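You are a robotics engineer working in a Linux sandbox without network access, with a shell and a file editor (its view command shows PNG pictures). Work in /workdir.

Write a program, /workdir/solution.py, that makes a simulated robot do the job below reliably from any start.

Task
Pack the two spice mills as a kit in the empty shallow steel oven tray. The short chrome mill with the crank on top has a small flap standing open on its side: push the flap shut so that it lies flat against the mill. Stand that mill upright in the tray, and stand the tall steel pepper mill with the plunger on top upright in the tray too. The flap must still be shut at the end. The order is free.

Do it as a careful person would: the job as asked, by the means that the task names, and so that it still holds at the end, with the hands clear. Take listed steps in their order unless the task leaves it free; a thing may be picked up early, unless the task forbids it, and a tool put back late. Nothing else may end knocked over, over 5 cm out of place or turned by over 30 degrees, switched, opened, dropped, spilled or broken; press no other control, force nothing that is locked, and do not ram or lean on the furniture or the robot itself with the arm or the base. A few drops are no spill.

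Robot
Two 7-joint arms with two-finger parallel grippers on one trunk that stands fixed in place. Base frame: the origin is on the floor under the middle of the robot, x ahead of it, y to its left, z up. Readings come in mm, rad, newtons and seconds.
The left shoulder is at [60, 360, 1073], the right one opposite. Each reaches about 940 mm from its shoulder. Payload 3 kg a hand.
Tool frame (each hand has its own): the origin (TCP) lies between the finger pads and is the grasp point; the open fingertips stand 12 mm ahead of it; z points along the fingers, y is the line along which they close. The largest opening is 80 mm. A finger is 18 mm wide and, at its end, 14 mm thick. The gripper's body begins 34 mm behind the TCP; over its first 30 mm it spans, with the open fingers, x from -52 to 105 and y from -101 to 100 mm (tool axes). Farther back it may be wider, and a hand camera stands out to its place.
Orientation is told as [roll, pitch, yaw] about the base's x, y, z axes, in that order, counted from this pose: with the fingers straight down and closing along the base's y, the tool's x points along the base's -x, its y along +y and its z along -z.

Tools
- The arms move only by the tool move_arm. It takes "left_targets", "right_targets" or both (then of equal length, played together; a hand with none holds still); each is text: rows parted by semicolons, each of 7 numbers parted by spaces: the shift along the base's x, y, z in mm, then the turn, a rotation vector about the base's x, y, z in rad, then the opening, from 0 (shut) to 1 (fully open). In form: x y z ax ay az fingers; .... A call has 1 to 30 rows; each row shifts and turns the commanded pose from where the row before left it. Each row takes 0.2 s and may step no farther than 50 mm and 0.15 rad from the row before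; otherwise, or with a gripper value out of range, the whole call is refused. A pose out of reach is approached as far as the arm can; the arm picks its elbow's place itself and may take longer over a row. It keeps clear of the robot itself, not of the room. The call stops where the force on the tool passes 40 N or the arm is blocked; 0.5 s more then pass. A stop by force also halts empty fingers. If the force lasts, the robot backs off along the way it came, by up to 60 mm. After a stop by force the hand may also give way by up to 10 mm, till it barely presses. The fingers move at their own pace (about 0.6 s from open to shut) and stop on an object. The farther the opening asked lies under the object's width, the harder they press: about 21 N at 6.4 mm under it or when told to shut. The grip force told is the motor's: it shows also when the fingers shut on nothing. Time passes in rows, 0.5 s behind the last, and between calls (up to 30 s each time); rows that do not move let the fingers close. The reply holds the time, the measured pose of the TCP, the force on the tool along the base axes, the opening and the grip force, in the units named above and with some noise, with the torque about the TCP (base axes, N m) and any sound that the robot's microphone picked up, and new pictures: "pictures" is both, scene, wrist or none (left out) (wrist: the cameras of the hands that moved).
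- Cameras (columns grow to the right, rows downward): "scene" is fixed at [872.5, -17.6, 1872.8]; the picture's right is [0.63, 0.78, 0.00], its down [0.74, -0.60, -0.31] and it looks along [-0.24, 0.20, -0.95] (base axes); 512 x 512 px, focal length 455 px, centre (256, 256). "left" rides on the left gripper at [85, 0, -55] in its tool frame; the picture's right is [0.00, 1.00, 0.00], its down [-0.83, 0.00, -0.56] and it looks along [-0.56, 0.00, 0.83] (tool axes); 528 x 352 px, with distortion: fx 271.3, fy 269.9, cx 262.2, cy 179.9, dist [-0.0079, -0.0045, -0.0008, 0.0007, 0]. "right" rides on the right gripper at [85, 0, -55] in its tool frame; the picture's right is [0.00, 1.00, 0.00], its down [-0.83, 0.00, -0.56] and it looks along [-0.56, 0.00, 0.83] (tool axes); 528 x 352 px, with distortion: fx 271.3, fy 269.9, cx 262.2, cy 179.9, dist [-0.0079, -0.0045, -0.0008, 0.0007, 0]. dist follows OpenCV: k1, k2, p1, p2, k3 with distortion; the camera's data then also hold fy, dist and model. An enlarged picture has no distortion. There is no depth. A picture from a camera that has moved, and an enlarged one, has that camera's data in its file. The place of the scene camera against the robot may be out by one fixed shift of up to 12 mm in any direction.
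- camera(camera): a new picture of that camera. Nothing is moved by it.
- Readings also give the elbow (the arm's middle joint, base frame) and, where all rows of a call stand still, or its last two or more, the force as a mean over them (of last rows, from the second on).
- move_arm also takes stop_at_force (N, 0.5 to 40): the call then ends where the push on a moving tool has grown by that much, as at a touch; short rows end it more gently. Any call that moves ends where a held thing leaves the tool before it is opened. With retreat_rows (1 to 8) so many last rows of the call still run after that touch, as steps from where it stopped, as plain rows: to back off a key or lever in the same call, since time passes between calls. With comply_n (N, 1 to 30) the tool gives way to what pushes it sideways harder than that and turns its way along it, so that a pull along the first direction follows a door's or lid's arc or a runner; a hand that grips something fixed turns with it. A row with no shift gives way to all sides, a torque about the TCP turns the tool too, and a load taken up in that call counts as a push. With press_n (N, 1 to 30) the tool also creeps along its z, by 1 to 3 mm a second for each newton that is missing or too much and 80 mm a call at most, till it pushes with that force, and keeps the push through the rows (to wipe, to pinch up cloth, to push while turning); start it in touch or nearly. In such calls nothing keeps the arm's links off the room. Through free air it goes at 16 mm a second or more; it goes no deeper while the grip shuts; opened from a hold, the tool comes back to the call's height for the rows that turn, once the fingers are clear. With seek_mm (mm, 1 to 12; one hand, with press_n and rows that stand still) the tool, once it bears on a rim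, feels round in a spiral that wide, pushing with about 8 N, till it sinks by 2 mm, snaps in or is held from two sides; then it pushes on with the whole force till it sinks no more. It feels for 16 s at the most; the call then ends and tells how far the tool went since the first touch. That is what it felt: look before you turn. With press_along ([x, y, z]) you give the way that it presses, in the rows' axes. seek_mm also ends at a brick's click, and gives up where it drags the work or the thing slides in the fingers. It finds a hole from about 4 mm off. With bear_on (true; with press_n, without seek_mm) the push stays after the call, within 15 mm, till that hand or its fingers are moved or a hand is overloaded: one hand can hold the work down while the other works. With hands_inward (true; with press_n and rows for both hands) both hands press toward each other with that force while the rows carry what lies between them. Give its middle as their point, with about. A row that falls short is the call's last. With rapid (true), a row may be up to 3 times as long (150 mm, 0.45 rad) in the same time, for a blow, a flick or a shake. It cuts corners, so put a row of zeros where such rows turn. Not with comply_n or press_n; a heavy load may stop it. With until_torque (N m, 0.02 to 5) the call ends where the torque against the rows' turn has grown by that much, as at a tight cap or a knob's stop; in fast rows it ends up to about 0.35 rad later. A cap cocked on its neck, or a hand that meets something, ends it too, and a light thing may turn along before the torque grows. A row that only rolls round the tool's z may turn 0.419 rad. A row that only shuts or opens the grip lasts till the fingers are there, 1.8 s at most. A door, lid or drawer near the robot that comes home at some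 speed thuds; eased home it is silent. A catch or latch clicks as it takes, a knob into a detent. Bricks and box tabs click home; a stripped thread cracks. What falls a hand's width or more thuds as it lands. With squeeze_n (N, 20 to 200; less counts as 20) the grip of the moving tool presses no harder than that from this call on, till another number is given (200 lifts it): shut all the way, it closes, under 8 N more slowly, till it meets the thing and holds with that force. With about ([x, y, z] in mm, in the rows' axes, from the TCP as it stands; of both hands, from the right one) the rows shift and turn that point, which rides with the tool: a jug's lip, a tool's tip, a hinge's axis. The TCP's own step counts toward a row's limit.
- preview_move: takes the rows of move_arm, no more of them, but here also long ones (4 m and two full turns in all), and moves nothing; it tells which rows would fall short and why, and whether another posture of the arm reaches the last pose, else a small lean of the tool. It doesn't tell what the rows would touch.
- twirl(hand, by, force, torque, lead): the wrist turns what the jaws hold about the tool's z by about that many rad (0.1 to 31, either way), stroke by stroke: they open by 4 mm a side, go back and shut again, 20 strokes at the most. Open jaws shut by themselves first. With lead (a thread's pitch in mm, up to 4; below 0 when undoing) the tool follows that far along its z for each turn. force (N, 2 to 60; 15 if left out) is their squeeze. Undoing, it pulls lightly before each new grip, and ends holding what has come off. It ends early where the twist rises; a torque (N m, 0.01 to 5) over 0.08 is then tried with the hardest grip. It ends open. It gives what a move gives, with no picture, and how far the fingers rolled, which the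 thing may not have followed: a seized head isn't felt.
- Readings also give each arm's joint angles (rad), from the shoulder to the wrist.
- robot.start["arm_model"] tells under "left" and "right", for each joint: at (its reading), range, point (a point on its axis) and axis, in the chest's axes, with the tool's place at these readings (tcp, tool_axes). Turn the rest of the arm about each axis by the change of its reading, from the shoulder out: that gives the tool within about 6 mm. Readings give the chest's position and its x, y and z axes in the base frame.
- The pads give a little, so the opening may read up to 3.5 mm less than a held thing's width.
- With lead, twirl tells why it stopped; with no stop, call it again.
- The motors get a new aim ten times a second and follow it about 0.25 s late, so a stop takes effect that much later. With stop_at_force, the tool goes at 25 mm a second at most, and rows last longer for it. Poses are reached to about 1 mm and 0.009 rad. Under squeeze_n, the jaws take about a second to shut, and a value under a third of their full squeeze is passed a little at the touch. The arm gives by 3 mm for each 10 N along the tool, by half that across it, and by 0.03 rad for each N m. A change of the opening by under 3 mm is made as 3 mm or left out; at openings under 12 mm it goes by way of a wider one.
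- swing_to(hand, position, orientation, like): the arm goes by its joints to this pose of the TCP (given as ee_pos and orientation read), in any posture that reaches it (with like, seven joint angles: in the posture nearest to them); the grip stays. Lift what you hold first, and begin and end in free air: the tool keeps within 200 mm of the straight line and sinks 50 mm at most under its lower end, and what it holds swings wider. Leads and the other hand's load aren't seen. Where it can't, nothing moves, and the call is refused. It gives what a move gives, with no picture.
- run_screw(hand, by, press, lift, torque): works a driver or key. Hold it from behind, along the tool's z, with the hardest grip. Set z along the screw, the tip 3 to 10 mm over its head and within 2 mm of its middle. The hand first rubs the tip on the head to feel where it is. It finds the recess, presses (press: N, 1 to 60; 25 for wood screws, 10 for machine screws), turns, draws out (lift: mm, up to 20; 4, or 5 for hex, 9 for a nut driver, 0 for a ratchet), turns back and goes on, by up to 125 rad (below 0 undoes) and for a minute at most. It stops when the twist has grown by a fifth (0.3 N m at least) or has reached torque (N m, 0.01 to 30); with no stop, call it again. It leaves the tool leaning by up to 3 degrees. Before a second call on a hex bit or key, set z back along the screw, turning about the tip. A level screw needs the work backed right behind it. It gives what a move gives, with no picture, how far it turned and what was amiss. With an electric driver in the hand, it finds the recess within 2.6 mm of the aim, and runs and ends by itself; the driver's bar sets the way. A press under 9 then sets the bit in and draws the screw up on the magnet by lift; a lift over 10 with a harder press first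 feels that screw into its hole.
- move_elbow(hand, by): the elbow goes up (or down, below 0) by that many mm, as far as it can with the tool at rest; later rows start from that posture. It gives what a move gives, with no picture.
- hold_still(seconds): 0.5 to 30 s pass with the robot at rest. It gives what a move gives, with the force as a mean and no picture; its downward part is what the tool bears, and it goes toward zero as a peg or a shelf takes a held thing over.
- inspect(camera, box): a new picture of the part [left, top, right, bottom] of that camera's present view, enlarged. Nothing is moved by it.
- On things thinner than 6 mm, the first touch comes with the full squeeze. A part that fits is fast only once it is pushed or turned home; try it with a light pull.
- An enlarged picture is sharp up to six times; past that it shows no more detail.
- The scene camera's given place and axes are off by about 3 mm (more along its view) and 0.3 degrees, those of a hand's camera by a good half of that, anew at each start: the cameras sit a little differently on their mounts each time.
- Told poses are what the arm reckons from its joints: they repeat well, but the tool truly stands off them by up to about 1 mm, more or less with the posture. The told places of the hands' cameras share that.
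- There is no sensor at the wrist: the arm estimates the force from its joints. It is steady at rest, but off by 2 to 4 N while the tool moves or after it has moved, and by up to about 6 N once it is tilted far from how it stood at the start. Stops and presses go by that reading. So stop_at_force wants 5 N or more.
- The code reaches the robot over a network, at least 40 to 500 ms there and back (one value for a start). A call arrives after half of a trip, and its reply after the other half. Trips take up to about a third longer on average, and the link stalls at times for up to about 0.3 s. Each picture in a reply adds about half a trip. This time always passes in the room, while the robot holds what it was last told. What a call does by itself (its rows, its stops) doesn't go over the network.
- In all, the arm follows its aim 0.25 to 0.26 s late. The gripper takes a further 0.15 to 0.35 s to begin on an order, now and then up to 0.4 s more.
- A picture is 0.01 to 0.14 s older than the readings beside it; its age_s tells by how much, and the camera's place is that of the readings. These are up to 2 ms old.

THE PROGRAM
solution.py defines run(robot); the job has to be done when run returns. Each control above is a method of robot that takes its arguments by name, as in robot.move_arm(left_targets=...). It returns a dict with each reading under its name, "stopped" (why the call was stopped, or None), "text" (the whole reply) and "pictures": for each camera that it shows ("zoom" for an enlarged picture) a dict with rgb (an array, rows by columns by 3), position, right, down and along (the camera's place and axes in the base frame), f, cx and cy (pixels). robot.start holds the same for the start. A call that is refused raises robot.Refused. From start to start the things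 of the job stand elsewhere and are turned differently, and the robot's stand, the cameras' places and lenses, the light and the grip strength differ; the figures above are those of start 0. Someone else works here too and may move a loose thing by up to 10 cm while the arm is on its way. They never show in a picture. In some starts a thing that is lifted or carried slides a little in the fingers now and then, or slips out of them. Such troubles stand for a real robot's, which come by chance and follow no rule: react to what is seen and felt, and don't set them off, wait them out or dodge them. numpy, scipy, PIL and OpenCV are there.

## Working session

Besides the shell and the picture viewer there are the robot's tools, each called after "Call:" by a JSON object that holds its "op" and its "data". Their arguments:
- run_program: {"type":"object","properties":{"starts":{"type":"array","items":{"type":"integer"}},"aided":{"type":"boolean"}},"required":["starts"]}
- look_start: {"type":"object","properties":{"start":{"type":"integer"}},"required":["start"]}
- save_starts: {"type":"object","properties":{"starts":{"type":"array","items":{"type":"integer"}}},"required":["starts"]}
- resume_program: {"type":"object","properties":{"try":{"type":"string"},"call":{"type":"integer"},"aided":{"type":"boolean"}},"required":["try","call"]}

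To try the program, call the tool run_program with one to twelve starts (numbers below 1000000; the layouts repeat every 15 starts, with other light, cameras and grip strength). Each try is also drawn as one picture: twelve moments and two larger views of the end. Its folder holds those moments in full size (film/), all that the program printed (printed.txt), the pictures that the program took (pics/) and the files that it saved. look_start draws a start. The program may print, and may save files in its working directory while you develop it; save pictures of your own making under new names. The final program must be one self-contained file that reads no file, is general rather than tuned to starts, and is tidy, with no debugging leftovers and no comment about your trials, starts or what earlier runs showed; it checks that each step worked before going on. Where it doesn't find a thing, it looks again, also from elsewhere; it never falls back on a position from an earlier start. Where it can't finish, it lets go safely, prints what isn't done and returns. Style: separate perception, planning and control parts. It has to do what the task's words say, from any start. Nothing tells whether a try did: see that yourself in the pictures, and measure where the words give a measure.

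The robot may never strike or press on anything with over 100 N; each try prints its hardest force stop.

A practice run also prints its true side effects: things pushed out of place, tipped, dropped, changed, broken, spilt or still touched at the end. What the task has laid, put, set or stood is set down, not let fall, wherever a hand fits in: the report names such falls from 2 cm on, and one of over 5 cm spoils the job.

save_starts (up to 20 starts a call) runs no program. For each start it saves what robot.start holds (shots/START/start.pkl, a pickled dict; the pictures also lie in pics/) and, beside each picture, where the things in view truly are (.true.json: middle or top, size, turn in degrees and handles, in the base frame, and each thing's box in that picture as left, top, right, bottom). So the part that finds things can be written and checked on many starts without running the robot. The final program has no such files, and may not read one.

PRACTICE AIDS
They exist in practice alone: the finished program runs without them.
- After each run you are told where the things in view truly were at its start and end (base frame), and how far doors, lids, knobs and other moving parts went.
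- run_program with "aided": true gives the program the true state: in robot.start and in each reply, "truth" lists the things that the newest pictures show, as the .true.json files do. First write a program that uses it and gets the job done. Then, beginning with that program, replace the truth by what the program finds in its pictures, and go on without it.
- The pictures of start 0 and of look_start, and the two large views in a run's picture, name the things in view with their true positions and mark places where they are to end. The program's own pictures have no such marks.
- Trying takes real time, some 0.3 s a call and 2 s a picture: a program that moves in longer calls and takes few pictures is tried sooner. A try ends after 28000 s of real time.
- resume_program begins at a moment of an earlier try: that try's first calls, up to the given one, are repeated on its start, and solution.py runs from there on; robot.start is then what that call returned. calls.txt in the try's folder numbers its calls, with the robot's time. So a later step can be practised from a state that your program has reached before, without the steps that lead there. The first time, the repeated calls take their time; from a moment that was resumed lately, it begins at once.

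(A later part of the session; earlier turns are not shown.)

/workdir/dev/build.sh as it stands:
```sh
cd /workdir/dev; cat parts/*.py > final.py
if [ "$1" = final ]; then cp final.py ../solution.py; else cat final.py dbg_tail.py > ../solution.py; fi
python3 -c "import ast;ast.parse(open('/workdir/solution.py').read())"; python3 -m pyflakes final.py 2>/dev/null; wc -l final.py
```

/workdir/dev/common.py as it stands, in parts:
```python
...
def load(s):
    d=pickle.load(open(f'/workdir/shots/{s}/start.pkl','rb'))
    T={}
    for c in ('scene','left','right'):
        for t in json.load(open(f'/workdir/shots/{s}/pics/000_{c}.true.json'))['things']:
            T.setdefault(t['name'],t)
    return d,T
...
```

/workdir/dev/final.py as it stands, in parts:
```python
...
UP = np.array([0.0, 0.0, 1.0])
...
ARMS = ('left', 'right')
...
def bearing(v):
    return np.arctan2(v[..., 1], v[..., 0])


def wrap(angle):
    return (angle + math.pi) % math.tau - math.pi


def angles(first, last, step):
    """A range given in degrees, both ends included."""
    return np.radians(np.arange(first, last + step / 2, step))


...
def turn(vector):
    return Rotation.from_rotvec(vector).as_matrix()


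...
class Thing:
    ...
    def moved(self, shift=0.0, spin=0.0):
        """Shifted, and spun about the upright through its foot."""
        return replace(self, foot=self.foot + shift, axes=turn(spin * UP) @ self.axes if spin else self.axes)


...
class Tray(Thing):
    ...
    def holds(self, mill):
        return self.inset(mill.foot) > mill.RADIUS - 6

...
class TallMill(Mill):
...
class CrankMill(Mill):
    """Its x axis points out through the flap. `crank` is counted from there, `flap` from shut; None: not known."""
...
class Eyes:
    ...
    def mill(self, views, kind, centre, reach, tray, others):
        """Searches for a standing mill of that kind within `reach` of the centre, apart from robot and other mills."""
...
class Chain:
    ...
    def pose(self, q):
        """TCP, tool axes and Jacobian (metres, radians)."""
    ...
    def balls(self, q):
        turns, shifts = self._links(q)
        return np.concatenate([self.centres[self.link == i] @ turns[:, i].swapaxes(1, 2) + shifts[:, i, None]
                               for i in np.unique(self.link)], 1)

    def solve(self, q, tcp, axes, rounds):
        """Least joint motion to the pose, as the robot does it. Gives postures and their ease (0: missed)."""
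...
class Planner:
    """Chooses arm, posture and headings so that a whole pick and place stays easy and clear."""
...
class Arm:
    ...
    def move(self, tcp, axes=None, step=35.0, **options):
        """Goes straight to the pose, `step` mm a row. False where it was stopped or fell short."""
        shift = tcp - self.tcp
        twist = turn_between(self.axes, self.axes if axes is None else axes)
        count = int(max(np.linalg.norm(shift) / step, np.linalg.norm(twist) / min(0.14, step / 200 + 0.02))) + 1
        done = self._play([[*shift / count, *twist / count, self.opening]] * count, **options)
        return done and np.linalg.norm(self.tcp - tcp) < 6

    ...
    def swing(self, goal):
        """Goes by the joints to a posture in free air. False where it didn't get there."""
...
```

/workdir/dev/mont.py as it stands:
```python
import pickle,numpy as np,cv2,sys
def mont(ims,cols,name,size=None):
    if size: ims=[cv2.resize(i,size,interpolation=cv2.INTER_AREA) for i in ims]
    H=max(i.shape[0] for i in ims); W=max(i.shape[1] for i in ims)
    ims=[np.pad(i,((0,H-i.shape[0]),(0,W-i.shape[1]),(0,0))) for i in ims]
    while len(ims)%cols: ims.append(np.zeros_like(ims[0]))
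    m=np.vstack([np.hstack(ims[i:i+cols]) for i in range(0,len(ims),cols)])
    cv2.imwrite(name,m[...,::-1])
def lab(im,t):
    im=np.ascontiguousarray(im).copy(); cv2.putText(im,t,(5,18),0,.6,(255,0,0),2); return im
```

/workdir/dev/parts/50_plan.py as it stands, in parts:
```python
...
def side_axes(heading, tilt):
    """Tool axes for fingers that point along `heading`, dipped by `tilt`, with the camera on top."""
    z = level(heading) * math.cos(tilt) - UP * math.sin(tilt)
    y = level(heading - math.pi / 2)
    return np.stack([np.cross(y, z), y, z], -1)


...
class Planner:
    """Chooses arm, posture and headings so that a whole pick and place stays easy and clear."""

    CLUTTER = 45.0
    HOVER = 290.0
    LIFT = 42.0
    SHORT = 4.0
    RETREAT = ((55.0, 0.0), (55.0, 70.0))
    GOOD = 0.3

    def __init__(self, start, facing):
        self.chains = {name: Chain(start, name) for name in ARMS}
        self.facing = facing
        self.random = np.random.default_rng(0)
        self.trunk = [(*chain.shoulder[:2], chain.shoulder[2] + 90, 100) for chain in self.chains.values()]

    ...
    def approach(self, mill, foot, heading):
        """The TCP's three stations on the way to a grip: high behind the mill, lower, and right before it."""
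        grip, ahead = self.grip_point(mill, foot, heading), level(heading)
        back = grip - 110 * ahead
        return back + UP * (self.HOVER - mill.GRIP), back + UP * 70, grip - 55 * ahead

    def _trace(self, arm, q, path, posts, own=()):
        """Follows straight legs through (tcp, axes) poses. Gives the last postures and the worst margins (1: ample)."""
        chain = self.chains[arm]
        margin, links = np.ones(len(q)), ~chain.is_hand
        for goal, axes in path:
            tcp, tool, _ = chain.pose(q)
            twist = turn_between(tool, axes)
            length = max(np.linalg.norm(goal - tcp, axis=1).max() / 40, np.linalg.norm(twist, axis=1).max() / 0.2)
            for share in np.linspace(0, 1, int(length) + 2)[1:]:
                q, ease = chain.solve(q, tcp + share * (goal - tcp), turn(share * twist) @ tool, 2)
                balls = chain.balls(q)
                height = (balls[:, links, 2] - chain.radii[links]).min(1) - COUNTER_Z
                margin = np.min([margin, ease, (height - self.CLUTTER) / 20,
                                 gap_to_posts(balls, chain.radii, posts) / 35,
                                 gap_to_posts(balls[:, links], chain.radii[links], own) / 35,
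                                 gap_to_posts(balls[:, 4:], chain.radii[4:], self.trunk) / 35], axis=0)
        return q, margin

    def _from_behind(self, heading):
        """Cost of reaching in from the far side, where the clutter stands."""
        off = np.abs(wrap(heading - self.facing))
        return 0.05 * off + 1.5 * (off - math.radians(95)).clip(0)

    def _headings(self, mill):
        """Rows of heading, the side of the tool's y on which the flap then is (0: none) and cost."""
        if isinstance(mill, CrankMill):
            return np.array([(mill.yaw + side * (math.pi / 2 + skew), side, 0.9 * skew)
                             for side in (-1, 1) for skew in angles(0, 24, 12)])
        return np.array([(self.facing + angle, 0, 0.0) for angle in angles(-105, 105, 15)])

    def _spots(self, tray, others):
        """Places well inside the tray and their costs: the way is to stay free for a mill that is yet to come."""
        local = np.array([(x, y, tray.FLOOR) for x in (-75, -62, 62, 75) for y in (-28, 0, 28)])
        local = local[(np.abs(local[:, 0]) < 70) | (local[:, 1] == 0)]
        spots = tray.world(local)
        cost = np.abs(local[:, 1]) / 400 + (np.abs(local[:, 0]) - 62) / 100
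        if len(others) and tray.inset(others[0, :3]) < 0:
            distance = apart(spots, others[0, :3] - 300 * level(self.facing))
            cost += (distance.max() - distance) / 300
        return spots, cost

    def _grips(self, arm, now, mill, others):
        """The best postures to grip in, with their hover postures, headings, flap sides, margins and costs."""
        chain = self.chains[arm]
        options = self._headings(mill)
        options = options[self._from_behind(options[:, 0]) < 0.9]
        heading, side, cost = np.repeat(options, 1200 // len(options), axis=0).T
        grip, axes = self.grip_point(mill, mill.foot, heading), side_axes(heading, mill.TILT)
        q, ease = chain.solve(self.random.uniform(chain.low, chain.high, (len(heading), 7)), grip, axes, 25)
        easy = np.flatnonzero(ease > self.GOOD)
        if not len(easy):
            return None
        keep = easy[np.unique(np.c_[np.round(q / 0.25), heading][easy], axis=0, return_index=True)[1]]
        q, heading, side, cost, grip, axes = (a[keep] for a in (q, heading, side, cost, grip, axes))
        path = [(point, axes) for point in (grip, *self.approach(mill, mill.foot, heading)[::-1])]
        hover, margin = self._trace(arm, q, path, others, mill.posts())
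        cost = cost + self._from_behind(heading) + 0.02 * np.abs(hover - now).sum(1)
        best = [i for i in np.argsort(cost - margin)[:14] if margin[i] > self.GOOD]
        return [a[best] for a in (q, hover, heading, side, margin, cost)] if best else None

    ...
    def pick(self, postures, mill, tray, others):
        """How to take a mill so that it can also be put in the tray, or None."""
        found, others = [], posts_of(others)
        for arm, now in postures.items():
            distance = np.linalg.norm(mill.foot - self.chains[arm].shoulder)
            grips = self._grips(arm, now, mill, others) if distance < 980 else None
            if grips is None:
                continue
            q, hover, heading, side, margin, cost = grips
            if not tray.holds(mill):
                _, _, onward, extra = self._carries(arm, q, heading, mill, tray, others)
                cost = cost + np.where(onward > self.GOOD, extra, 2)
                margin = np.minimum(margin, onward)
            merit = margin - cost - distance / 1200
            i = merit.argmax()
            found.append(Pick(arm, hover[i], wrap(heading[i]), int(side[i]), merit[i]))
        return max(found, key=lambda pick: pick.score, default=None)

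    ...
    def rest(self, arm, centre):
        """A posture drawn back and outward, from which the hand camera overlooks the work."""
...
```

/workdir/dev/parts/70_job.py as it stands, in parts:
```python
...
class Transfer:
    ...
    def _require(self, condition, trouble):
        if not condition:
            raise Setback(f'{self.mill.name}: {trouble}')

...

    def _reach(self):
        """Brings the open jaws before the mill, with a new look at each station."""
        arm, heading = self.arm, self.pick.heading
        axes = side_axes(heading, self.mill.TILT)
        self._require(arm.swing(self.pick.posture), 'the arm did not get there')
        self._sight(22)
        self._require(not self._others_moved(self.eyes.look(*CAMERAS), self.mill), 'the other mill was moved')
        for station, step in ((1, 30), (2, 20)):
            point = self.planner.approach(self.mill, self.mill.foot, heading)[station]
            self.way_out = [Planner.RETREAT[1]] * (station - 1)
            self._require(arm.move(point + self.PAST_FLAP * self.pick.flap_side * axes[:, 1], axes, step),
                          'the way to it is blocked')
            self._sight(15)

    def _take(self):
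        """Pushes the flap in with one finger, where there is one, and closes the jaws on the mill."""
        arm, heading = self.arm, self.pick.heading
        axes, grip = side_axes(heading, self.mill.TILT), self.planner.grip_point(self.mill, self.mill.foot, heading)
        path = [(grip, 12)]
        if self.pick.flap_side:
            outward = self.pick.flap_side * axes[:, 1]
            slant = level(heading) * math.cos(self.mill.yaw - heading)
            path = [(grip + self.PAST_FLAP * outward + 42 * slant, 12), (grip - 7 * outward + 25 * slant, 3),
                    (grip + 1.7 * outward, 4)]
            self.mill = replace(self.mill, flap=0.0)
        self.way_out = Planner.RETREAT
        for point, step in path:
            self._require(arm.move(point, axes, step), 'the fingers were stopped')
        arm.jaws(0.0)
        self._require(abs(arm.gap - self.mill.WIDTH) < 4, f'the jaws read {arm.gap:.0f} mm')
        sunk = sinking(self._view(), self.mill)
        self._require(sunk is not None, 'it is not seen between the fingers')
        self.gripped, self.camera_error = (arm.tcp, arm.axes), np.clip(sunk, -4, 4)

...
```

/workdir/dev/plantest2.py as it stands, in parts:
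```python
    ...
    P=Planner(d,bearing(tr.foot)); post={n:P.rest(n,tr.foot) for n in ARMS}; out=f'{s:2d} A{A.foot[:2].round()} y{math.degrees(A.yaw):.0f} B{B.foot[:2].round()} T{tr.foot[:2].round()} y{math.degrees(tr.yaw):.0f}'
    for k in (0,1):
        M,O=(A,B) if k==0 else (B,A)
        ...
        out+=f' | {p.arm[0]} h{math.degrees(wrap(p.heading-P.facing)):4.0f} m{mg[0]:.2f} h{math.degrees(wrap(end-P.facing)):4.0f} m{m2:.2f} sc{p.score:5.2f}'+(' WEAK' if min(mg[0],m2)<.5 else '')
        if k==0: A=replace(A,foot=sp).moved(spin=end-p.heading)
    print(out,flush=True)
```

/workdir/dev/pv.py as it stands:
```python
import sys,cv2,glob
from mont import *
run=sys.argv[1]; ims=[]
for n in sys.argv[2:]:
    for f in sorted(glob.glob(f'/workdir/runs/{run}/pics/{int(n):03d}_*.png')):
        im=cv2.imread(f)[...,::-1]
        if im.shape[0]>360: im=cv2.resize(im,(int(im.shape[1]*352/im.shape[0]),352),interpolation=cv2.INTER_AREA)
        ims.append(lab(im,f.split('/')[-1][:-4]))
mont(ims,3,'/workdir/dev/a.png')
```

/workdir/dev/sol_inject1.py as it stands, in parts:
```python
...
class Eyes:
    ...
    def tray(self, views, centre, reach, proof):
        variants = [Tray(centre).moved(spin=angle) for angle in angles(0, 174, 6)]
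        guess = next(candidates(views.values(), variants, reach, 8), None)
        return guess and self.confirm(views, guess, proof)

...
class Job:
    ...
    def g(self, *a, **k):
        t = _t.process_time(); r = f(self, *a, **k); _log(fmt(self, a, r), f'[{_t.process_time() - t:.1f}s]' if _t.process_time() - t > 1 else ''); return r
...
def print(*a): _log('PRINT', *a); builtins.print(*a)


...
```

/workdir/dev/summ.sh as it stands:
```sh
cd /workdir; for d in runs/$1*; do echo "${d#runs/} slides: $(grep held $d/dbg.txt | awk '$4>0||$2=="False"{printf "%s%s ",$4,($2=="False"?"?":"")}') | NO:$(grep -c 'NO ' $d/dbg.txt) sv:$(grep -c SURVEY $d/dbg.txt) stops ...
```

```bash
cd /workdir/dev; cat > t10.py <<'E'
import sys; sys.path.insert(0,'/workdir/dev')
exec(open('/workdir/dev/final.py').read())
from common import load
np.set_printoptions(precision=2,suppress=True,linewidth=200)
d,T=load(12); P=Planner(d,0.); c=P.chains['right']; L=P.chains['left']
print(P.trunk, L.points, L.axes[:2], L.zero)
def gaps(q):
    b=c.balls(q[None])[0]; g=np.hypot(*(b[:,:2]-L.shoulder[:2]).T)-c.radii; i=g.argmin(); print(c.pose(q[None])[0],'ball',i,b[i],'surface to axis',g[i])
gaps(np.array([-1.014, -1.056, 1.848, 1.789, -0.433, 0.208, -1.538]))
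q=np.array([[-0.939, -0.963, 1.689, 1.705, -0.04, 0.347, -2.047]]); ax=c.pose(q)[1]
for z in np.linspace(1190,1054,8): q=c.solve(q,np.array([431.2,314.2,z]),ax,3)[0]
gaps(q[0])
q=np.array([[-.96,-.79,1.73,1.83,-.28,.13,-2.0]]); ax=c.pose(q)[1]
for z in np.linspace(1190,1038,8): q=c.solve(q,np.array([444.5,294.4,z]),ax,3)[0]
gaps(q[0])
E
python3 t10.py; grep -c . pt2.txt
```

```text
[(np.float64(60.072), np.float64(360.088), np.float64(1163.1), 100), (np.float64(59.928), np.float64(-359.912), np.float64(1163.1), 100)] [[  60.07  360.09 1073.1 ]
 [  60.07  360.09 1073.1 ]
 [-149.12  375.43 1309.4 ]
 [ -87.32  377.52 1364.  ]
 [ 294.88  377.14 1454.4 ]
 [ 294.88  377.14 1454.4 ]
 [ 382.88  375.82 1347.4 ]] [[ 0.    0.   -1.  ]
 [ 0.07  1.    0.  ]] [ 0.07 -0.73 -0.08  2.27 -0.05  1.59  0.01]
[[ 432.63  304.9  1041.  ]] ball 14 [ 210.85  242.35 1124.24] surface to axis 143.3021454975083
[[ 431.2  314.2 1054. ]] ball 14 [ 209.41  251.44 1137.03] surface to axis 136.67644527806908
[[ 444.5  294.4 1038. ]] ball 14 [ 233.38  202.76 1122.  ] surface to axis 186.07211783395894
90
```

View /workdir/runs/011_start27/film/11_187s.png

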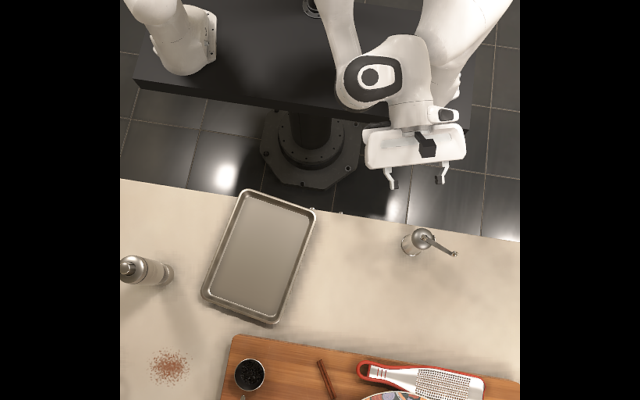

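```bash
cd /workdir/dev; python3 - <<'E'
def sub(f,a,b):
    s=open(f).read(); assert s.count(a)==1,(f,a,s.count(a)); open(f,'w').write(s.replace(a,b))
f='parts/50_plan.py'
sub(f,"chain.shoulder[2] + 90, 100)","chain.shoulder[2] + 70, 135)")
sub(f,"self.trunk) / 35]","self.trunk) / 25]")
sub(f,"back = grip - 110 * ahead","back = grip - 85 * ahead")
sub(f,"RETREAT = ((55.0, 0.0), (55.0, 70.0))","RETREAT = ((55.0, 0.0), (30.0, 70.0))")
sub(f,'''        local = np.array([(x, y, tray.FLOOR) for x in (-75, -62, 62, 75) for y in (-28, 0, 28)])
        local = local[(np.abs(local[:, 0]) < 70) | (local[:, 1] == 0)]
''','''        local = np.array([(x, y, tray.FLOOR) for x in (-76, -60, 60, 76) for y in (-34, 0, 34)])
''')
sub(f,"(np.abs(local[:, 0]) - 62) / 100","(np.abs(local[:, 0]) - 60) / 150")
E
bash build.sh; sed -i 's/^    for k in (0,1):/    for k in ORDER:/; s/^rng=/ORDER=eval(sys.argv[3]); rng=/; s/        if k==0: A=replace(A,foot=sp).moved(spin=end-p.heading)/        out+=f" {tr.local(sp)[:2].round()}"\n        if k==0: A=replace(A,foot=sp).moved(spin=end-p.heading)\n        else: B=replace(B,foot=sp)/' plantest2.py
(OMP_NUM_THREADS=1 python3 plantest2.py 1 90 0,1 > pt2.txt 2>&1 &  OMP_NUM_THREADS=1 python3 plantest2.py 1 90 1,0 > pt3.txt 2>&1; wait); grep -n "WEAK\|NONE" pt2.txt; echo; grep -n "WEAK\|NONE" pt3.txt
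```

```text
1034 final.py
Still running in the background as job /tmp/bash_jobs.1000/9aef40e675b8 (pid 4141).
```

```bash
cat /tmp/bash_jobs.1000/9aef40e675b8/stdout /tmp/bash_jobs.1000/9aef40e675b8/stderr | cut -c1-200; cd /workdir/dev; wc -l pt2.txt pt3.txt; tail -c 300 ../solution.py
```

```text
1034 final.py
11:10 A[528. 424.] y105 B[ 726. -131.] T[680.  20.] y169 | NONE | r h -15 m1.00 h -15 m1.00 sc 0.16 [-60.   0.]
12:11 A[233. 745.] y-12 B[701. 253.] T[372. 436.] y-106 | NONE | l h  30 m1.00 h  45 m1.00 sc 0.15 [60. 34.]
13:12 A[485. 393.] y103 B[ 714. -138.] T[612.  57.] y29 | NONE | r h -15 m1.00 h -15 m1.00 sc 0.15 [ 60. -34.]
14:13 A[772. 289.] y-93 B[ 802. -195.] T[649. -28.] y-177 | l h  11 m0.95 h   0 m1.00 sc-0.11 [-60.  -0.] | r h  30 m1.00 h  45 m0.20 sc-2.63 WEAK [76. 34.]
57:11 A[188. 710.] y4 B[596. 279.] T[443. 447.] y-57 | NONE | l h  30 m1.00 h  30 m1.00 sc 0.28 [60. -0.]
74:13 A[760. 335.] y-42 B[ 771. -264.] T[664.  -8.] y128 | l h  49 m1.00 h  45 m1.00 sc 0.11 [ 60. -34.] | r h -30 m1.00 h  15 m0.35 sc-0.65 WEAK [-76.  34.]

8: 7 A[752. 353.] y-101 B[ 608. -225.] T[604. -11.] y-71 | r h -15 m1.00 h -15 m1.00 sc 0.30 [60. -0.] | l h -10 m0.48 h -45 m0.62 sc-0.38 WEAK [-60.   0.]
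11:10 A[528. 424.] y105 B[ 726. -131.] T[680.  20.] y169 | r h -15 m1.00 h -15 m1.00 sc 0.16 [-60.   0.] | NONE
12:11 A[233. 745.] y-12 B[701. 253.] T[372. 436.] y-106 | l h  30 m1.00 h  45 m0.99 sc 0.16 [-60.  34.] | NONE
13:12 A[485. 393.] y103 B[ 714. -138.] T[612.  57.] y29 | r h -15 m1.00 h -15 m1.00 sc 0.15 [ 60. -34.] | NONE
57:11 A[188. 710.] y4 B[596. 279.] T[443. 447.] y-57 | l h  30 m1.00 h  30 m1.00 sc 0.28 [60. -0.] | NONE
   90 pt2.txt
   90 pt3.txt
  180 total
bda s, a, r: _s(r))
_wrap(Planner, 'place', lambda s, a, r: 'place ' + _s(r))
_wrap(Job, '_survey', lambda s, a, r: 'SURVEY ' + _s(r))
_wrap(Transfer, '_measure_slide', lambda s, a, r: f'  held {r} slide {s.slide:.0f} clear {s._clearance():.1f}')
def print(*a): _log('PRINT', *a); builtins.print(*a)
```

```bash
cd /workdir/dev; python3 - <<'E'
import re,numpy as np
for f in ('pt2.txt','pt3.txt'):
    M=[];S=[]
    for l in open(f):
        if 'NONE' in l: continue
        M.append(min(map(float,re.findall(r' m(-?[\d.]+)',l)))); S.append(sum(map(float,re.findall(r'sc *(-?[\d.]+)',l))))
    print(f,np.percentile(M,[0,2,5,10,25,50]).round(2),np.percentile(S,[0,2,5,10,25,50]).round(2))
E
```

```text
pt2.txt [0.2  0.52 0.66 0.92 0.98 1.  ] [-2.74 -0.31 -0.16  0.01  0.14  0.27]
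pt3.txt [0.48 0.6  0.67 0.86 0.99 1.  ] [-0.24 -0.08 -0.06  0.02  0.16  0.3 ]
```

```bash
cd /workdir/dev; python3 - <<'E'
def sub(f,a,b):
    s=open(f).read(); assert s.count(a)==1,(f,a,s.count(a)); open(f,'w').write(s.replace(a,b))
f='parts/50_plan.py'
sub(f,'''    def _headings(self, mill):
        """Rows of heading, the side of the tool's y on which the flap then is (0: none) and cost."""
        if isinstance(mill, CrankMill):
            return np.array([(mill.yaw + side * (math.pi / 2 + skew), side, 0.9 * skew)
                             for side in (-1, 1) for skew in angles(0, 24, 12)])
        return np.array([(self.facing + angle, 0, 0.0) for angle in angles(-105, 105, 15)])
''','''    def _headings(self, arm, mill, tray):
        """Rows of heading, the side of the tool's y on which a flap then is (0: neither) and cost.

        A crank mill whose flap can't be met squarely is taken with the flap ahead, to be shut in the tray.
        """
        if isinstance(mill, CrankMill):
            rows = [(mill.yaw + side * (math.pi / 2 + skew), side, 0.9 * skew)
                    for side in (-1, 1) for skew in angles(0, 24, 12)]
            if not tray.holds(mill):
                rows += [(mill.yaw + angle, 0, 0.9) for angle in angles(-36, 36, 18)]
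        else:
            rows = [(self.facing + angle, 0, 0.0) for angle in angles(-105, 105, 15)]
        rows = np.array(rows)
        for pick in self.blocked:
            rows[:, 2] += 0.8 * (pick.arm == arm) * (np.abs(wrap(rows[:, 0] - pick.heading)) < 0.15)
        return rows[self._from_behind(rows[:, 0]) < 0.9]
''')
sub(f,'''    def _grips(self, arm, now, mill, others):''','''    def _grips(self, arm, now, mill, tray, others):''')
sub(f,'''        options = self._headings(mill)
        options = options[self._from_behind(options[:, 0]) < 0.9]
        heading, side, cost = np.repeat(options, 1200 // len(options), axis=0).T
''','''        options = self._headings(arm, mill, tray)
        heading, side, cost = np.repeat(options, 1500 // len(options), axis=0).T
''')
sub(f,'self._grips(arm, now, mill, others)','self._grips(arm, now, mill, tray, others)')
sub(f,'''        self.facing = facing
''','''        self.facing = facing
        self.blocked = []
''')
f='parts/70_job.py'
sub(f,'''    def _reach(self):
        """Brings the open jaws before the mill, with a new look at each station."""
        arm, heading = self.arm, self.pick.heading
        axes = side_axes(heading, self.mill.TILT)
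        self._require(arm.swing(self.pick.posture), 'the arm did not get there')
''','''    def _require_way(self, arrived):
        if not arrived:
            self.planner.blocked.append(self.pick)
        self._require(arrived, 'the hand did not get there')

    def _reach(self):
        """Brings the open jaws before the mill, with a new look at each station."""
        arm, heading = self.arm, self.pick.heading
        axes = side_axes(heading, self.mill.TILT)
        self._require_way(arm.swing(self.pick.posture))
''')
sub(f,'''            self._require(arm.move(point + self.PAST_FLAP * self.pick.flap_side * axes[:, 1], axes, step),
                          'the way to it is blocked')
''','''            self._require_way(arm.move(point + self.PAST_FLAP * self.pick.flap_side * axes[:, 1], axes, step))
''')
sub(f,"self._require(arm.move(point, axes, step), 'the fingers were stopped')","self._require_way(arm.move(point, axes, step))")
E
bash build.sh
cat > inject2.py <<'E'


# DEV ONLY: forces the rarer approaches
_hd = Planner._headings
def _headings(self, arm, mill, tray):
    rows = _hd(self, arm, mill, tray)
    if isinstance(mill, CrankMill) and not tray.holds(mill):
        off = np.degrees(np.abs(wrap(rows[:, 0] - mill.yaw)))
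        rows[:, 2] = np.where(np.abs(off - MODE(mill)) < 2, 0, 3)
    return rows
Planner._headings = _headings
def MODE(m):
    x, y = m.foot[:2]
    return 36 if y < 300 else 114 if x > 660 else 102
E
cat final.py dbg_tail.py inject2.py > ../solution.py
sed -i 's/^    P=Planner/    if len(sys.argv)>4 and it+1 not in eval(sys.argv[4]): continue\n    P=Planner/' plantest2.py; OMP_NUM_THREADS=1 python3 plantest2.py 1 90 0,1 11,12,13,57,
```

```text
1048 final.py
10 A[528. 424.] y105 B[ 726. -131.] T[680.  20.] y169 | l h  68 m1.00 h   0 m1.00 sc-0.69 [-60. -34.] | r h -15 m1.00 h -15 m1.00 sc 0.26 [60.  0.]
11 A[233. 745.] y-12 B[701. 253.] T[372. 436.] y-106 | l h -80 m1.00 h-105 m1.00 sc-0.94 [-60.   0.] | l h  30 m1.00 h  45 m1.00 sc 0.18 [60. 34.]
12 A[485. 393.] y103 B[ 714. -138.] T[612.  57.] y29 | l h  62 m0.99 h  45 m1.00 sc-0.57 [60. -0.] | r h -15 m1.00 h -15 m1.00 sc 0.26 [-60.   0.]
11 A[188. 710.] y4 B[596. 279.] T[443. 447.] y-57 | l h -77 m1.00 h -90 m1.00 sc-0.63 [-60.  34.] | l h  30 m1.00 h  30 m1.00 sc 0.40 [60. -0.]
```

Call:
{"op": "run_program", "data": {"starts": [0,20,23,24,25,27,28,31], "aided": true}}

```text
start 0: the program ran to its end; ended at 180 s after 134 calls; force stops 0; side effects: none; picture: runs/012_start0/film.png
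truly, at the start (base frame, mm): mill hatch middle [692.0, 359.0, 972.0], turned to 40.0 degrees (shut 0.0, open 40.0); chrome crank mill middle [665.0, 385.0, 957.0], turned 47.0 degrees; oven tray middle [725.0, 155.0, 909.0], turned -93.0 degrees; steel pepper mill middle [800.0, -210.0, 944.0], turned -90.0 degrees; mill crank middle [670.0, 350.0, 1023.0], turned to -0.0 degrees (shut 0.0, open 360.0); pepper mill plunger middle [800.0, -210.0, 1092.0], slid to -0.0 (shut 0.0, open 16.0); pepper mill barrel middle [800.0, -210.0, 1026.0], turned -90.0 degrees
truly, at the end (base frame, mm): mill hatch middle [740.0, 197.0, 982.0], turned to 0.0 degrees (shut 0.0, open 40.0); chrome crank mill middle [728.0, 218.0, 961.0], turned 30.0 degrees; oven tray middle [725.0, 155.0, 909.0], turned -93.0 degrees; steel pepper mill middle [689.0, 98.0, 948.0], turned -75.0 degrees
truly, parts that move: mill hatch turns from 0 (shut) to 40 (open) degrees: 40 at the start, -0 to 40 on the way, 0 at the end; mill crank turns from 0 (shut) to 360 (open) degrees: -0 at the start, -0 to 0.6 on the way, 0.6 at the end; pepper mill plunger slides from 0 (shut) to 16 (open) mm: -0 at the start, -0 to -0 on the way, -0 at the end; dial turns from 0 (shut) to 355 (open) degrees: 0 at the start, 0 to 0 on the way, 0 at the end
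Done: both mills stand in the tray, the flap is shut.

start 20: the program ran to its end; ended at 188 s after 138 calls; force stops 0; side effects: none; picture: runs/012_start20/film.png
truly, at the start (base frame, mm): mill hatch middle [703.0, 411.0, 972.0], turned to 40.0 degrees (shut 0.0, open 40.0); chrome crank mill middle [673.0, 388.0, 957.0], turned 127.0 degrees; oven tray middle [749.0, 36.0, 909.0], turned 79.0 degrees; steel pepper mill middle [800.0, -260.0, 944.0], turned -90.0 degrees; pepper mill plunger middle [800.0, -260.0, 1092.0], slid to -0.0 (shut 0.0, open 16.0); pepper mill barrel middle [800.0, -260.0, 1026.0], turned -90.0 degrees; mill crank middle [708.0, 387.0, 1023.0], turned to -0.0 degrees (shut 0.0, open 360.0); steel vanilla cup middle [965.0, -18.0, 953.0], turned -90.0 degrees
truly, at the end (base frame, mm): mill hatch middle [777.0, 107.0, 982.0], turned to 0.0 degrees (shut 0.0, open 40.0); chrome crank mill middle [759.0, 90.0, 961.0], turned 134.0 degrees; oven tray middle [749.0, 36.0, 909.0], turned 79.0 degrees; steel pepper mill middle [709.0, -18.0, 948.0], turned -91.0 degrees
truly, parts that move: mill hatch turns from 0 (shut) to 40 (open) degrees: 40 at the start, -0 to 40 on the way, 0 at the end; pepper mill plunger slides from 0 (shut) to 16 (open) mm: -0 at the start, -0 to -0 on the way, -0 at the end; mill crank turns from 0 (shut) to 360 (open) degrees: -0 at the start, -0 to -0 on the way, -0 at the end; dial turns from 0 (shut) to 355 (open) degrees: 0 at the start, 0 to 0 on the way, 0 at the end
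Done: both mills stand in the tray, the flap is shut.

start 23: the program ran to its end; ended at 219 s after 169 calls; force stops 0; side effects: none; picture: runs/012_start23/film.png
truly, at the start (base frame, mm): mill hatch middle [782.0, 252.0, 972.0], turned to 40.0 degrees (shut 0.0, open 40.0); chrome crank mill middle [755.0, 226.0, 957.0], turned 134.0 degrees; oven tray middle [674.0, 35.0, 909.0], turned -164.0 degrees; steel pepper mill middle [750.0, -260.0, 944.0], turned -90.0 degrees; pepper mill plunger middle [750.0, -260.0, 1092.0], slid to -0.0 (shut 0.0, open 16.0); pepper mill barrel middle [750.0, -260.0, 1026.0], turned -90.0 degrees; mill crank middle [790.0, 229.0, 1023.0], turned to -0.0 degrees (shut 0.0, open 360.0); steel vanilla cup middle [915.0, -18.0, 953.0], turned -90.0 degrees
truly, at the end (base frame, mm): mill hatch middle [752.0, 67.0, 982.0], turned to 0.0 degrees (shut 0.0, open 40.0); chrome crank mill middle [733.0, 53.0, 961.0], turned 128.0 degrees; oven tray middle [674.0, 35.0, 909.0], turned -164.0 degrees; steel pepper mill middle [617.0, 21.0, 948.0], turned -90.0 degrees
truly, parts that move: mill hatch turns from 0 (shut) to 40 (open) degrees: 40 at the start, -0 to 40 on the way, 0 at the end; pepper mill plunger slides from 0 (shut) to 16 (open) mm: -0 at the start, -0 to -0 on the way, -0 at the end; mill crank turns from 0 (shut) to 360 (open) degrees: -0 at the start, -0 to 0.1 on the way, 0.1 at the end; dial turns from 0 (shut) to 355 (open) degrees: 0 at the start, 0 to 0 on the way, 0 at the end
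Done: both mills stand in the tray, the flap is shut.

start 24: the program ran to its end; ended at 233 s after 177 calls; force stops 0; side effects: none; picture: runs/012_start24/film.png
truly, at the start (base frame, mm): mill hatch middle [593.0, 225.0, 972.0], turned to 40.0 degrees (shut 0.0, open 40.0); chrome crank mill middle [571.0, 255.0, 957.0], turned 37.0 degrees; oven tray middle [655.0, -2.0, 909.0], turned -81.0 degrees; steel pepper mill middle [750.0, -210.0, 944.0], turned -90.0 degrees; pepper mill plunger middle [750.0, -210.0, 1092.0], slid to -0.0 (shut 0.0, open 16.0); pepper mill barrel middle [750.0, -210.0, 1026.0], turned -90.0 degrees; mill crank middle [570.0, 220.0, 1023.0], turned to -0.0 degrees (shut 0.0, open 360.0); spice grater middle [877.0, 375.0, 947.0], turned -93.0 degrees
truly, at the end (base frame, mm): mill hatch middle [666.0, 35.0, 982.0], turned to 0.0 degrees (shut 0.0, open 40.0); chrome crank mill middle [652.0, 55.0, 961.0], turned 36.0 degrees; oven tray middle [655.0, -2.0, 909.0], turned -81.0 degrees; steel pepper mill middle [636.0, -70.0, 948.0], turned -90.0 degrees
truly, parts that move: mill hatch turns from 0 (shut) to 40 (open) degrees: 40 at the start, -0 to 40 on the way, 0 at the end; pepper mill plunger slides from 0 (shut) to 16 (open) mm: -0 at the start, -0 to -0 on the way, -0 at the end; mill crank turns from 0 (shut) to 360 (open) degrees: -0 at the start, -0 to -0 on the way, 0 at the end; dial turns from 0 (shut) to 355 (open) degrees: 0 at the start, 0 to 0 on the way, 0 at the end; top baking cabinet drawer slides from 0 (shut) to 475 (open) mm: 0 at the start, 0 to 0 on the way, 0 at the end
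Done: both mills stand in the tray, the flap is shut.

start 25: the program ran to its end; ended at 236 s after 161 calls; force stops 0; side effects: none; picture: runs/012_start25/film.png
truly, at the start (base frame, mm): mill hatch middle [588.0, 405.0, 972.0], turned to 40.0 degrees (shut 0.0, open 40.0); chrome crank mill middle [565.0, 375.0, 957.0], turned 142.0 degrees; oven tray middle [642.0, 18.0, 909.0], turned -79.0 degrees; steel pepper mill middle [700.0, -210.0, 944.0], turned -90.0 degrees; mill crank middle [599.0, 383.0, 1023.0], turned to -0.0 degrees (shut 0.0, open 360.0); pepper mill plunger middle [700.0, -210.0, 1092.0], slid to -0.0 (shut 0.0, open 16.0); pepper mill barrel middle [700.0, -210.0, 1026.0], turned -90.0 degrees; steel vanilla cup middle [865.0, 32.0, 953.0], turned -90.0 degrees; cinnamon stick middle [853.0, 187.0, 942.0], turned -148.0 degrees; spice grater middle [827.0, 375.0, 947.0], turned -93.0 degrees
truly, at the end (base frame, mm): mill hatch middle [673.0, 99.0, 982.0], turned to 0.0 degrees (shut 0.0, open 40.0); chrome crank mill middle [661.0, 78.0, 961.0], turned 149.0 degrees; oven tray middle [642.0, 18.0, 909.0], turned -79.0 degrees; steel pepper mill middle [617.0, -43.0, 948.0], turned -75.0 degrees
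truly, parts that move: mill hatch turns from 0 (shut) to 40 (open) degrees: 40 at the start, -0 to 40 on the way, 0 at the end; mill crank turns from 0 (shut) to 360 (open) degrees: -0 at the start, -0 to -0 on the way, 0 at the end; pepper mill plunger slides from 0 (shut) to 16 (open) mm: -0 at the start, -0 to -0 on the way, -0 at the end; dial turns from 0 (shut) to 355 (open) degrees: 0 at the start, 0 to 0 on the way, 0 at the end
Done: both mills stand in the tray, the flap is shut.

start 27: the program ran to its end; ended at 160 s after 138 calls; force stops 0; side effects: none; picture: runs/012_start27/film.png
truly, at the start (base frame, mm): mill hatch middle [536.0, 366.0, 972.0], turned to 40.0 degrees (shut 0.0, open 40.0); chrome crank mill middle [551.0, 332.0, 957.0], turned -156.0 degrees; oven tray middle [620.0, -2.0, 909.0], turned 170.0 degrees; steel pepper mill middle [700.0, -210.0, 944.0], turned -90.0 degrees; mill crank middle [560.0, 366.0, 1023.0], turned to -0.0 degrees (shut 0.0, open 360.0); pepper mill plunger middle [700.0, -210.0, 1092.0], slid to -0.0 (shut 0.0, open 16.0); pepper mill barrel middle [700.0, -210.0, 1026.0], turned -90.0 degrees; spice grater middle [826.0, 375.0, 947.0], turned -93.0 degrees; steel vanilla cup middle [865.0, 32.0, 953.0], turned -90.0 degrees
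truly, at the end (base frame, mm): mill hatch middle [670.0, 5.0, 982.0], turned to 0.0 degrees (shut 0.0, open 40.0); chrome crank mill middle [679.0, -17.0, 961.0], turned -157.0 degrees; oven tray middle [620.0, -2.0, 909.0], turned 170.0 degrees; steel pepper mill middle [563.0, 8.0, 948.0], turned -75.0 degrees
truly, parts that move: mill hatch turns from 0 (shut) to 40 (open) degrees: 40 at the start, -0 to 40 on the way, 0 at the end; mill crank turns from 0 (shut) to 360 (open) degrees: -0 at the start, -0 to -0 on the way, -0 at the end; pepper mill plunger slides from 0 (shut) to 16 (open) mm: -0 at the start, -0 to -0 on the way, -0 at the end; dial turns from 0 (shut) to 355 (open) degrees: 0 at the start, 0 to 0 on the way, 0 at the end
Done: both mills stand in the tray, the flap is shut.

start 28: the program ran to its end; ended at 92 s after 72 calls; force stops 0; side effects: none; picture: runs/012_start28/film.png
truly, at the start (base frame, mm): mill hatch middle [780.0, 329.0, 972.0], turned to 40.0 degrees (shut 0.0, open 40.0); chrome crank mill middle [742.0, 330.0, 957.0], turned 89.0 degrees; oven tray middle [685.0, -35.0, 909.0], turned -112.0 degrees; steel pepper mill middle [750.0, -260.0, 944.0], turned -90.0 degrees; pepper mill plunger middle [750.0, -260.0, 1092.0], slid to -0.0 (shut 0.0, open 16.0); pepper mill barrel middle [750.0, -260.0, 1026.0], turned -90.0 degrees; mill crank middle [769.0, 308.0, 1023.0], turned to -0.0 degrees (shut 0.0, open 360.0); steel vanilla cup middle [915.0, -18.0, 953.0], turned -90.0 degrees; spice grater middle [877.0, 325.0, 947.0], turned -93.0 degrees; cinnamon stick middle [903.0, 137.0, 942.0], turned -148.0 degrees
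truly, at the end (base frame, mm): mill hatch middle [780.0, 329.0, 972.0], turned to 40.0 degrees (shut 0.0, open 40.0); chrome crank mill middle [742.0, 330.0, 957.0], turned 89.0 degrees; oven tray middle [685.0, -35.0, 909.0], turned -112.0 degrees; steel pepper mill middle [695.0, -105.0, 948.0], turned -90.0 degrees
truly, parts that move: mill hatch turns from 0 (shut) to 40 (open) degrees: 40 at the start, 40 to 40 on the way, 40 at the end; pepper mill plunger slides from 0 (shut) to 16 (open) mm: -0 at the start, -0 to -0 on the way, -0 at the end; mill crank turns from 0 (shut) to 360 (open) degrees: -0 at the start, -0 to -0 on the way, -0 at the end; dial turns from 0 (shut) to 355 (open) degrees: 0 at the start, 0 to 0 on the way, 0 at the end
Not done: the flap is open; the crank mill is not in the tray

start 31: the program ran to its end; ended at 218 s after 169 calls; force stops 0; side effects: none; picture: runs/012_start31/film.png
truly, at the start (base frame, mm): mill hatch middle [561.0, 154.0, 972.0], turned to 40.0 degrees (shut 0.0, open 40.0); chrome crank mill middle [555.0, 191.0, 957.0], turned 9.0 degrees; oven tray middle [626.0, -3.0, 909.0], turned 168.0 degrees; steel pepper mill middle [700.0, -260.0, 944.0], turned -90.0 degrees; mill crank middle [538.0, 161.0, 1023.0], turned to -0.0 degrees (shut 0.0, open 360.0); pepper mill plunger middle [700.0, -260.0, 1092.0], slid to -0.0 (shut 0.0, open 16.0); pepper mill barrel middle [700.0, -260.0, 1026.0], turned -90.0 degrees; steel vanilla cup middle [865.0, -18.0, 953.0], turned -90.0 degrees
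truly, at the end (base frame, mm): mill hatch middle [700.0, -8.0, 982.0], turned to 0.0 degrees (shut 0.0, open 40.0); chrome crank mill middle [696.0, 16.0, 961.0], turned 10.0 degrees; oven tray middle [626.0, -3.0, 909.0], turned 167.0 degrees; steel pepper mill middle [571.0, 8.0, 948.0], turned -60.0 degrees
truly, parts that move: mill hatch turns from 0 (shut) to 40 (open) degrees: 40 at the start, -0 to 40 on the way, 0 at the end; mill crank turns from 0 (shut) to 360 (open) degrees: -0 at the start, -0 to -0 on the way, 0 at the end; pepper mill plunger slides from 0 (shut) to 16 (open) mm: -0 at the start, -0 to -0 on the way, -0 at the end; dial turns from 0 (shut) to 355 (open) degrees: 0 at the start, 0 to 0 on the way, 0 at the end
Done: both mills stand in the tray, the flap is shut.
```

```bash
cd /workdir; bash dev/summ.sh 012; grep -h "^Pick\|^None" runs/012*/dbg.txt | awk '{printf "%s %s %s; ",$2,$3,$4}'; echo; cd dev; cat > t11.py <<'E'
import sys; sys.path.insert(0,'/workdir/dev')
exec(open('/workdir/dev/final.py').read()); exec(open('/workdir/dev/inject2.py').read())
from common import load
d,T=load(13); tr=Tray(np.array([685,-35,900.])).moved(spin=1.19); P=Planner(d,bearing(tr.foot)); post={n:P.rest(n,tr.foot) for n in ARMS}
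print(P.pick(post,CrankMill(np.array([742,330,900.]),turn(UP*-.02),-.66,.7),tr,[TallMill(np.array([750,-260,900.]))]))
E
python3 t11.py; python3 - <<'E'
def sub(f,a,b):
    s=open(f).read(); assert s.count(a)==1,(f,a,s.count(a)); open(f,'w').write(s.replace(a,b))
sub('parts/50_plan.py',"best = [i for i in np.argsort(cost - margin)[:14] if margin[i] > self.GOOD]","best = [i for i in np.argsort(cost - margin) if margin[i] > self.GOOD][:14]")
E
bash build.sh; python3 t11.py
```

```text
012_start0 slides:  | NO:0 sv:3 stops:2 jaws:48.5 52.1  sc:-0.20 0.05  
012_start20 slides:  | NO:0 sv:3 stops:2 jaws:48.0 51.8  sc:0.12 0.13  
012_start23 slides: 7 7 7 7 7 7?  | NO:1 sv:4 stops:2 jaws:43.8 47.0 51.6  sc:0.15 0.17 0.24  
012_start24 slides:  | NO:0 sv:4 stops:2 jaws:43.8 47.0 51.8  sc:0.16 0.29 0.02  
012_start25 slides:  | NO:10 sv:3 stops:2 jaws:48.4 51.7  sc:0.23 0.21  
012_start27 slides:  | NO:1 sv:3 stops:2 jaws:48.6 52.1  sc:-0.18 0.28  
012_start28 slides:  | NO:0 sv:2 stops:1 jaws:51.9  sc:0.14  Not done: the flap is open; the crank mill is not in the tray
012_start31 slides:  | NO:0 sv:4 stops:2 jaws:43.6 47.2 51.8  sc:0.03 0.25 0.21  
left h69 side1; right h42 side0; left h-77 side-1; right h-12 side0; left h8 side0; left h-54 side-1; right h-27 side0; left h-90 side0; left h35 side1; right h60 side0; left h-50 side-1; right h-13 side0; left h12 side-1; right h-15 side0;   ; right h-18 side0;   ; left h-46 side0; left h9 side1; right h-15 side0; 
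None
1048 final.py
Pick(arm='left', posture=array([ 0.1189766 , -0.18927436, -0.03634434,  2.23644814, -1.84661212,
        0.37105223, -1.14781052]), heading=np.float64(0.2941592653589793), flap_side=0, score=np.float64(-2.8347034156283897))
```

```bash
cd /workdir; grep -n "held False" -B8 -A4 runs/012_start23/dbg.txt | cut -c1-130; echo; grep -n "NO \|SURVEY" runs/012_start25/dbg.txt | cut -c1-170; ls runs/012_start23/pics | grep png | sed -n '14,34p' | tr '\n' ' '
```

```text
32-    fit [50.] Head[738.6  95.5 942.1] y42 
33-  held True slide 7 clear 38.1 
34-  left move [ 728.7   51.8 1018. ] err 0.7 gap 43.5  
35-    fit [43.] Head[733.4  51.8 943. ] y41 
36-  held True slide 7 clear 39.0 
37-    fit [43. 15. 72.] Tray[674.1  34.3 900. ] y16 
38-  left move [728.3  51.5 978.8] err 5.8 gap 43.5 STOP stopped in row 23 (left hand): the force on the tool changed by as much a
39-    fit [41.] NO Head[732.   51.5 903.8] y41 
40:  held False slide 7 clear -0.2 
41-  left jaws 80.0 
42-  left move [728.5  51.9 972.1] err 0.3 gap 80.0  
43-  left move [673.7  48.6 971.9] err 0.5 gap 80.0  
44-  left move [ 643.3   47.4 1042.2] err 0.6 gap 80.0  

5:SURVEY (Tray[637.7  18.3 900. ] y100, (TallMill[ 698.  -211.1  900. ] y0, CrankMill[560. 378. 900.] y52 c-38 f40)) [9.9s]
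53:SURVEY (Tray[637.7  18.2 900. ] y100, (TallMill[ 698.2 -211.1  900. ] y0, CrankMill[656.6  79.1 904. ] y59 c-38 f0)) [9.0s]
92:    fit [23.] NO CrankMill[ 902.3 -326.2  900. ] y-80 c-10 f30 
93:    fit [1.] NO CrankMill[266.3 681.8 900. ] y86 c-178 f0 
94:    fit [36. 12. 22.] NO CrankMill[598.3 -82.2 904. ] y15 c-38 f5 
95:    fit [22.] NO CrankMill[ 930.3 -362.2  900. ] y-37 c-74 f40 
96:    fit [7.] NO CrankMill[ 90.3 509.8 900. ] y93 c-158 f0 
97:    fit [28.] NO CrankMill[ 894.3 -322.2  900. ] y46 c-178 f45 
98:    fit [17. 24.] NO CrankMill[442.3 -74.2 900. ] y122 c-38 f0 
99:    fit [15. 21.] NO CrankMill[ 454.3 -110.2  900. ] y77 c-182 f40 
100:    fit [10.] NO CrankMill[ 814.3 -242.2  900. ] y5 c-42 f40 
101:    fit [1.] NO CrankMill[262.3 685.8 900. ] y92 c-178 f0 
103:SURVEY (Tray[638.3  16.7 900. ] y100, (TallMill[614.3 -42.9 904. ] y0, CrankMill[653.8  82.8 904. ] y58 c-38 f0)) [17.7s]
025_zoom.png 026_scene.png 027_left.png 028_right.png 029_zoom.png 030_zoom.png 032_left.png 033_zoom.png 036_left.png 039_left.png 040_scene.png 041_left.png 042_right.png 043_zoom.png 044_zoom.png 046_left.png 049_left.png 051_left.png 053_left.png 056_left.png 058_left.png 
```

```bash
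cd /workdir/dev; grep -n "" ../runs/012_start25/calls.txt | sed -n '120,140p' | cut -d: -f2 | tr '\n' ';'; ls ../runs/012_start25/pics | grep -v zoom | grep png | tail -10 | tr '\n' ' '; n=$(ls ../runs/012_start25/pics | grep scene.png | tail -3 | head -1 | cut -c1-3 | sed 's/^0*//'); python3 pv.py 012_start25 $n $((n+1)) $((n+2)); cp a.png b.png; python3 pv.py 012_start23 39 46 58; python3 -c "
import cv2,numpy as np
a,b=cv2.imread('a.png'),cv2.imread('b.png'); w=max(a.shape[1],b.shape[1])
cv2.imwrite('a.png',np.vstack([np.pad(x,((0,0),(0,w-x.shape[1]),(0,0))) for x in (b,a)]))"
```

```text
120 179.7 s move_arm;121 181.7 s swing_to;122 183.7 s swing_to;123 185.7 s swing_to;124 186.1 s camera;125 186.7 s camera;126 187.2 s camera;127 193.7 s inspect;128 194.2 s inspect;129 194.7 s inspect;130 196.2 s inspect;131 197.2 s inspect;132 198.2 s inspect;133 198.7 s inspect;134 199.2 s inspect;135 201.3 s inspect;136 202.3 s inspect;137 204.9 s swing_to;138 206.8 s swing_to;139 208.7 s swing_to;140 209.0 s camera;134_right.png 144_scene.png 145_left.png 146_right.png 162_scene.png 163_left.png 164_right.png 178_scene.png 179_left.png 180_right.png 
```

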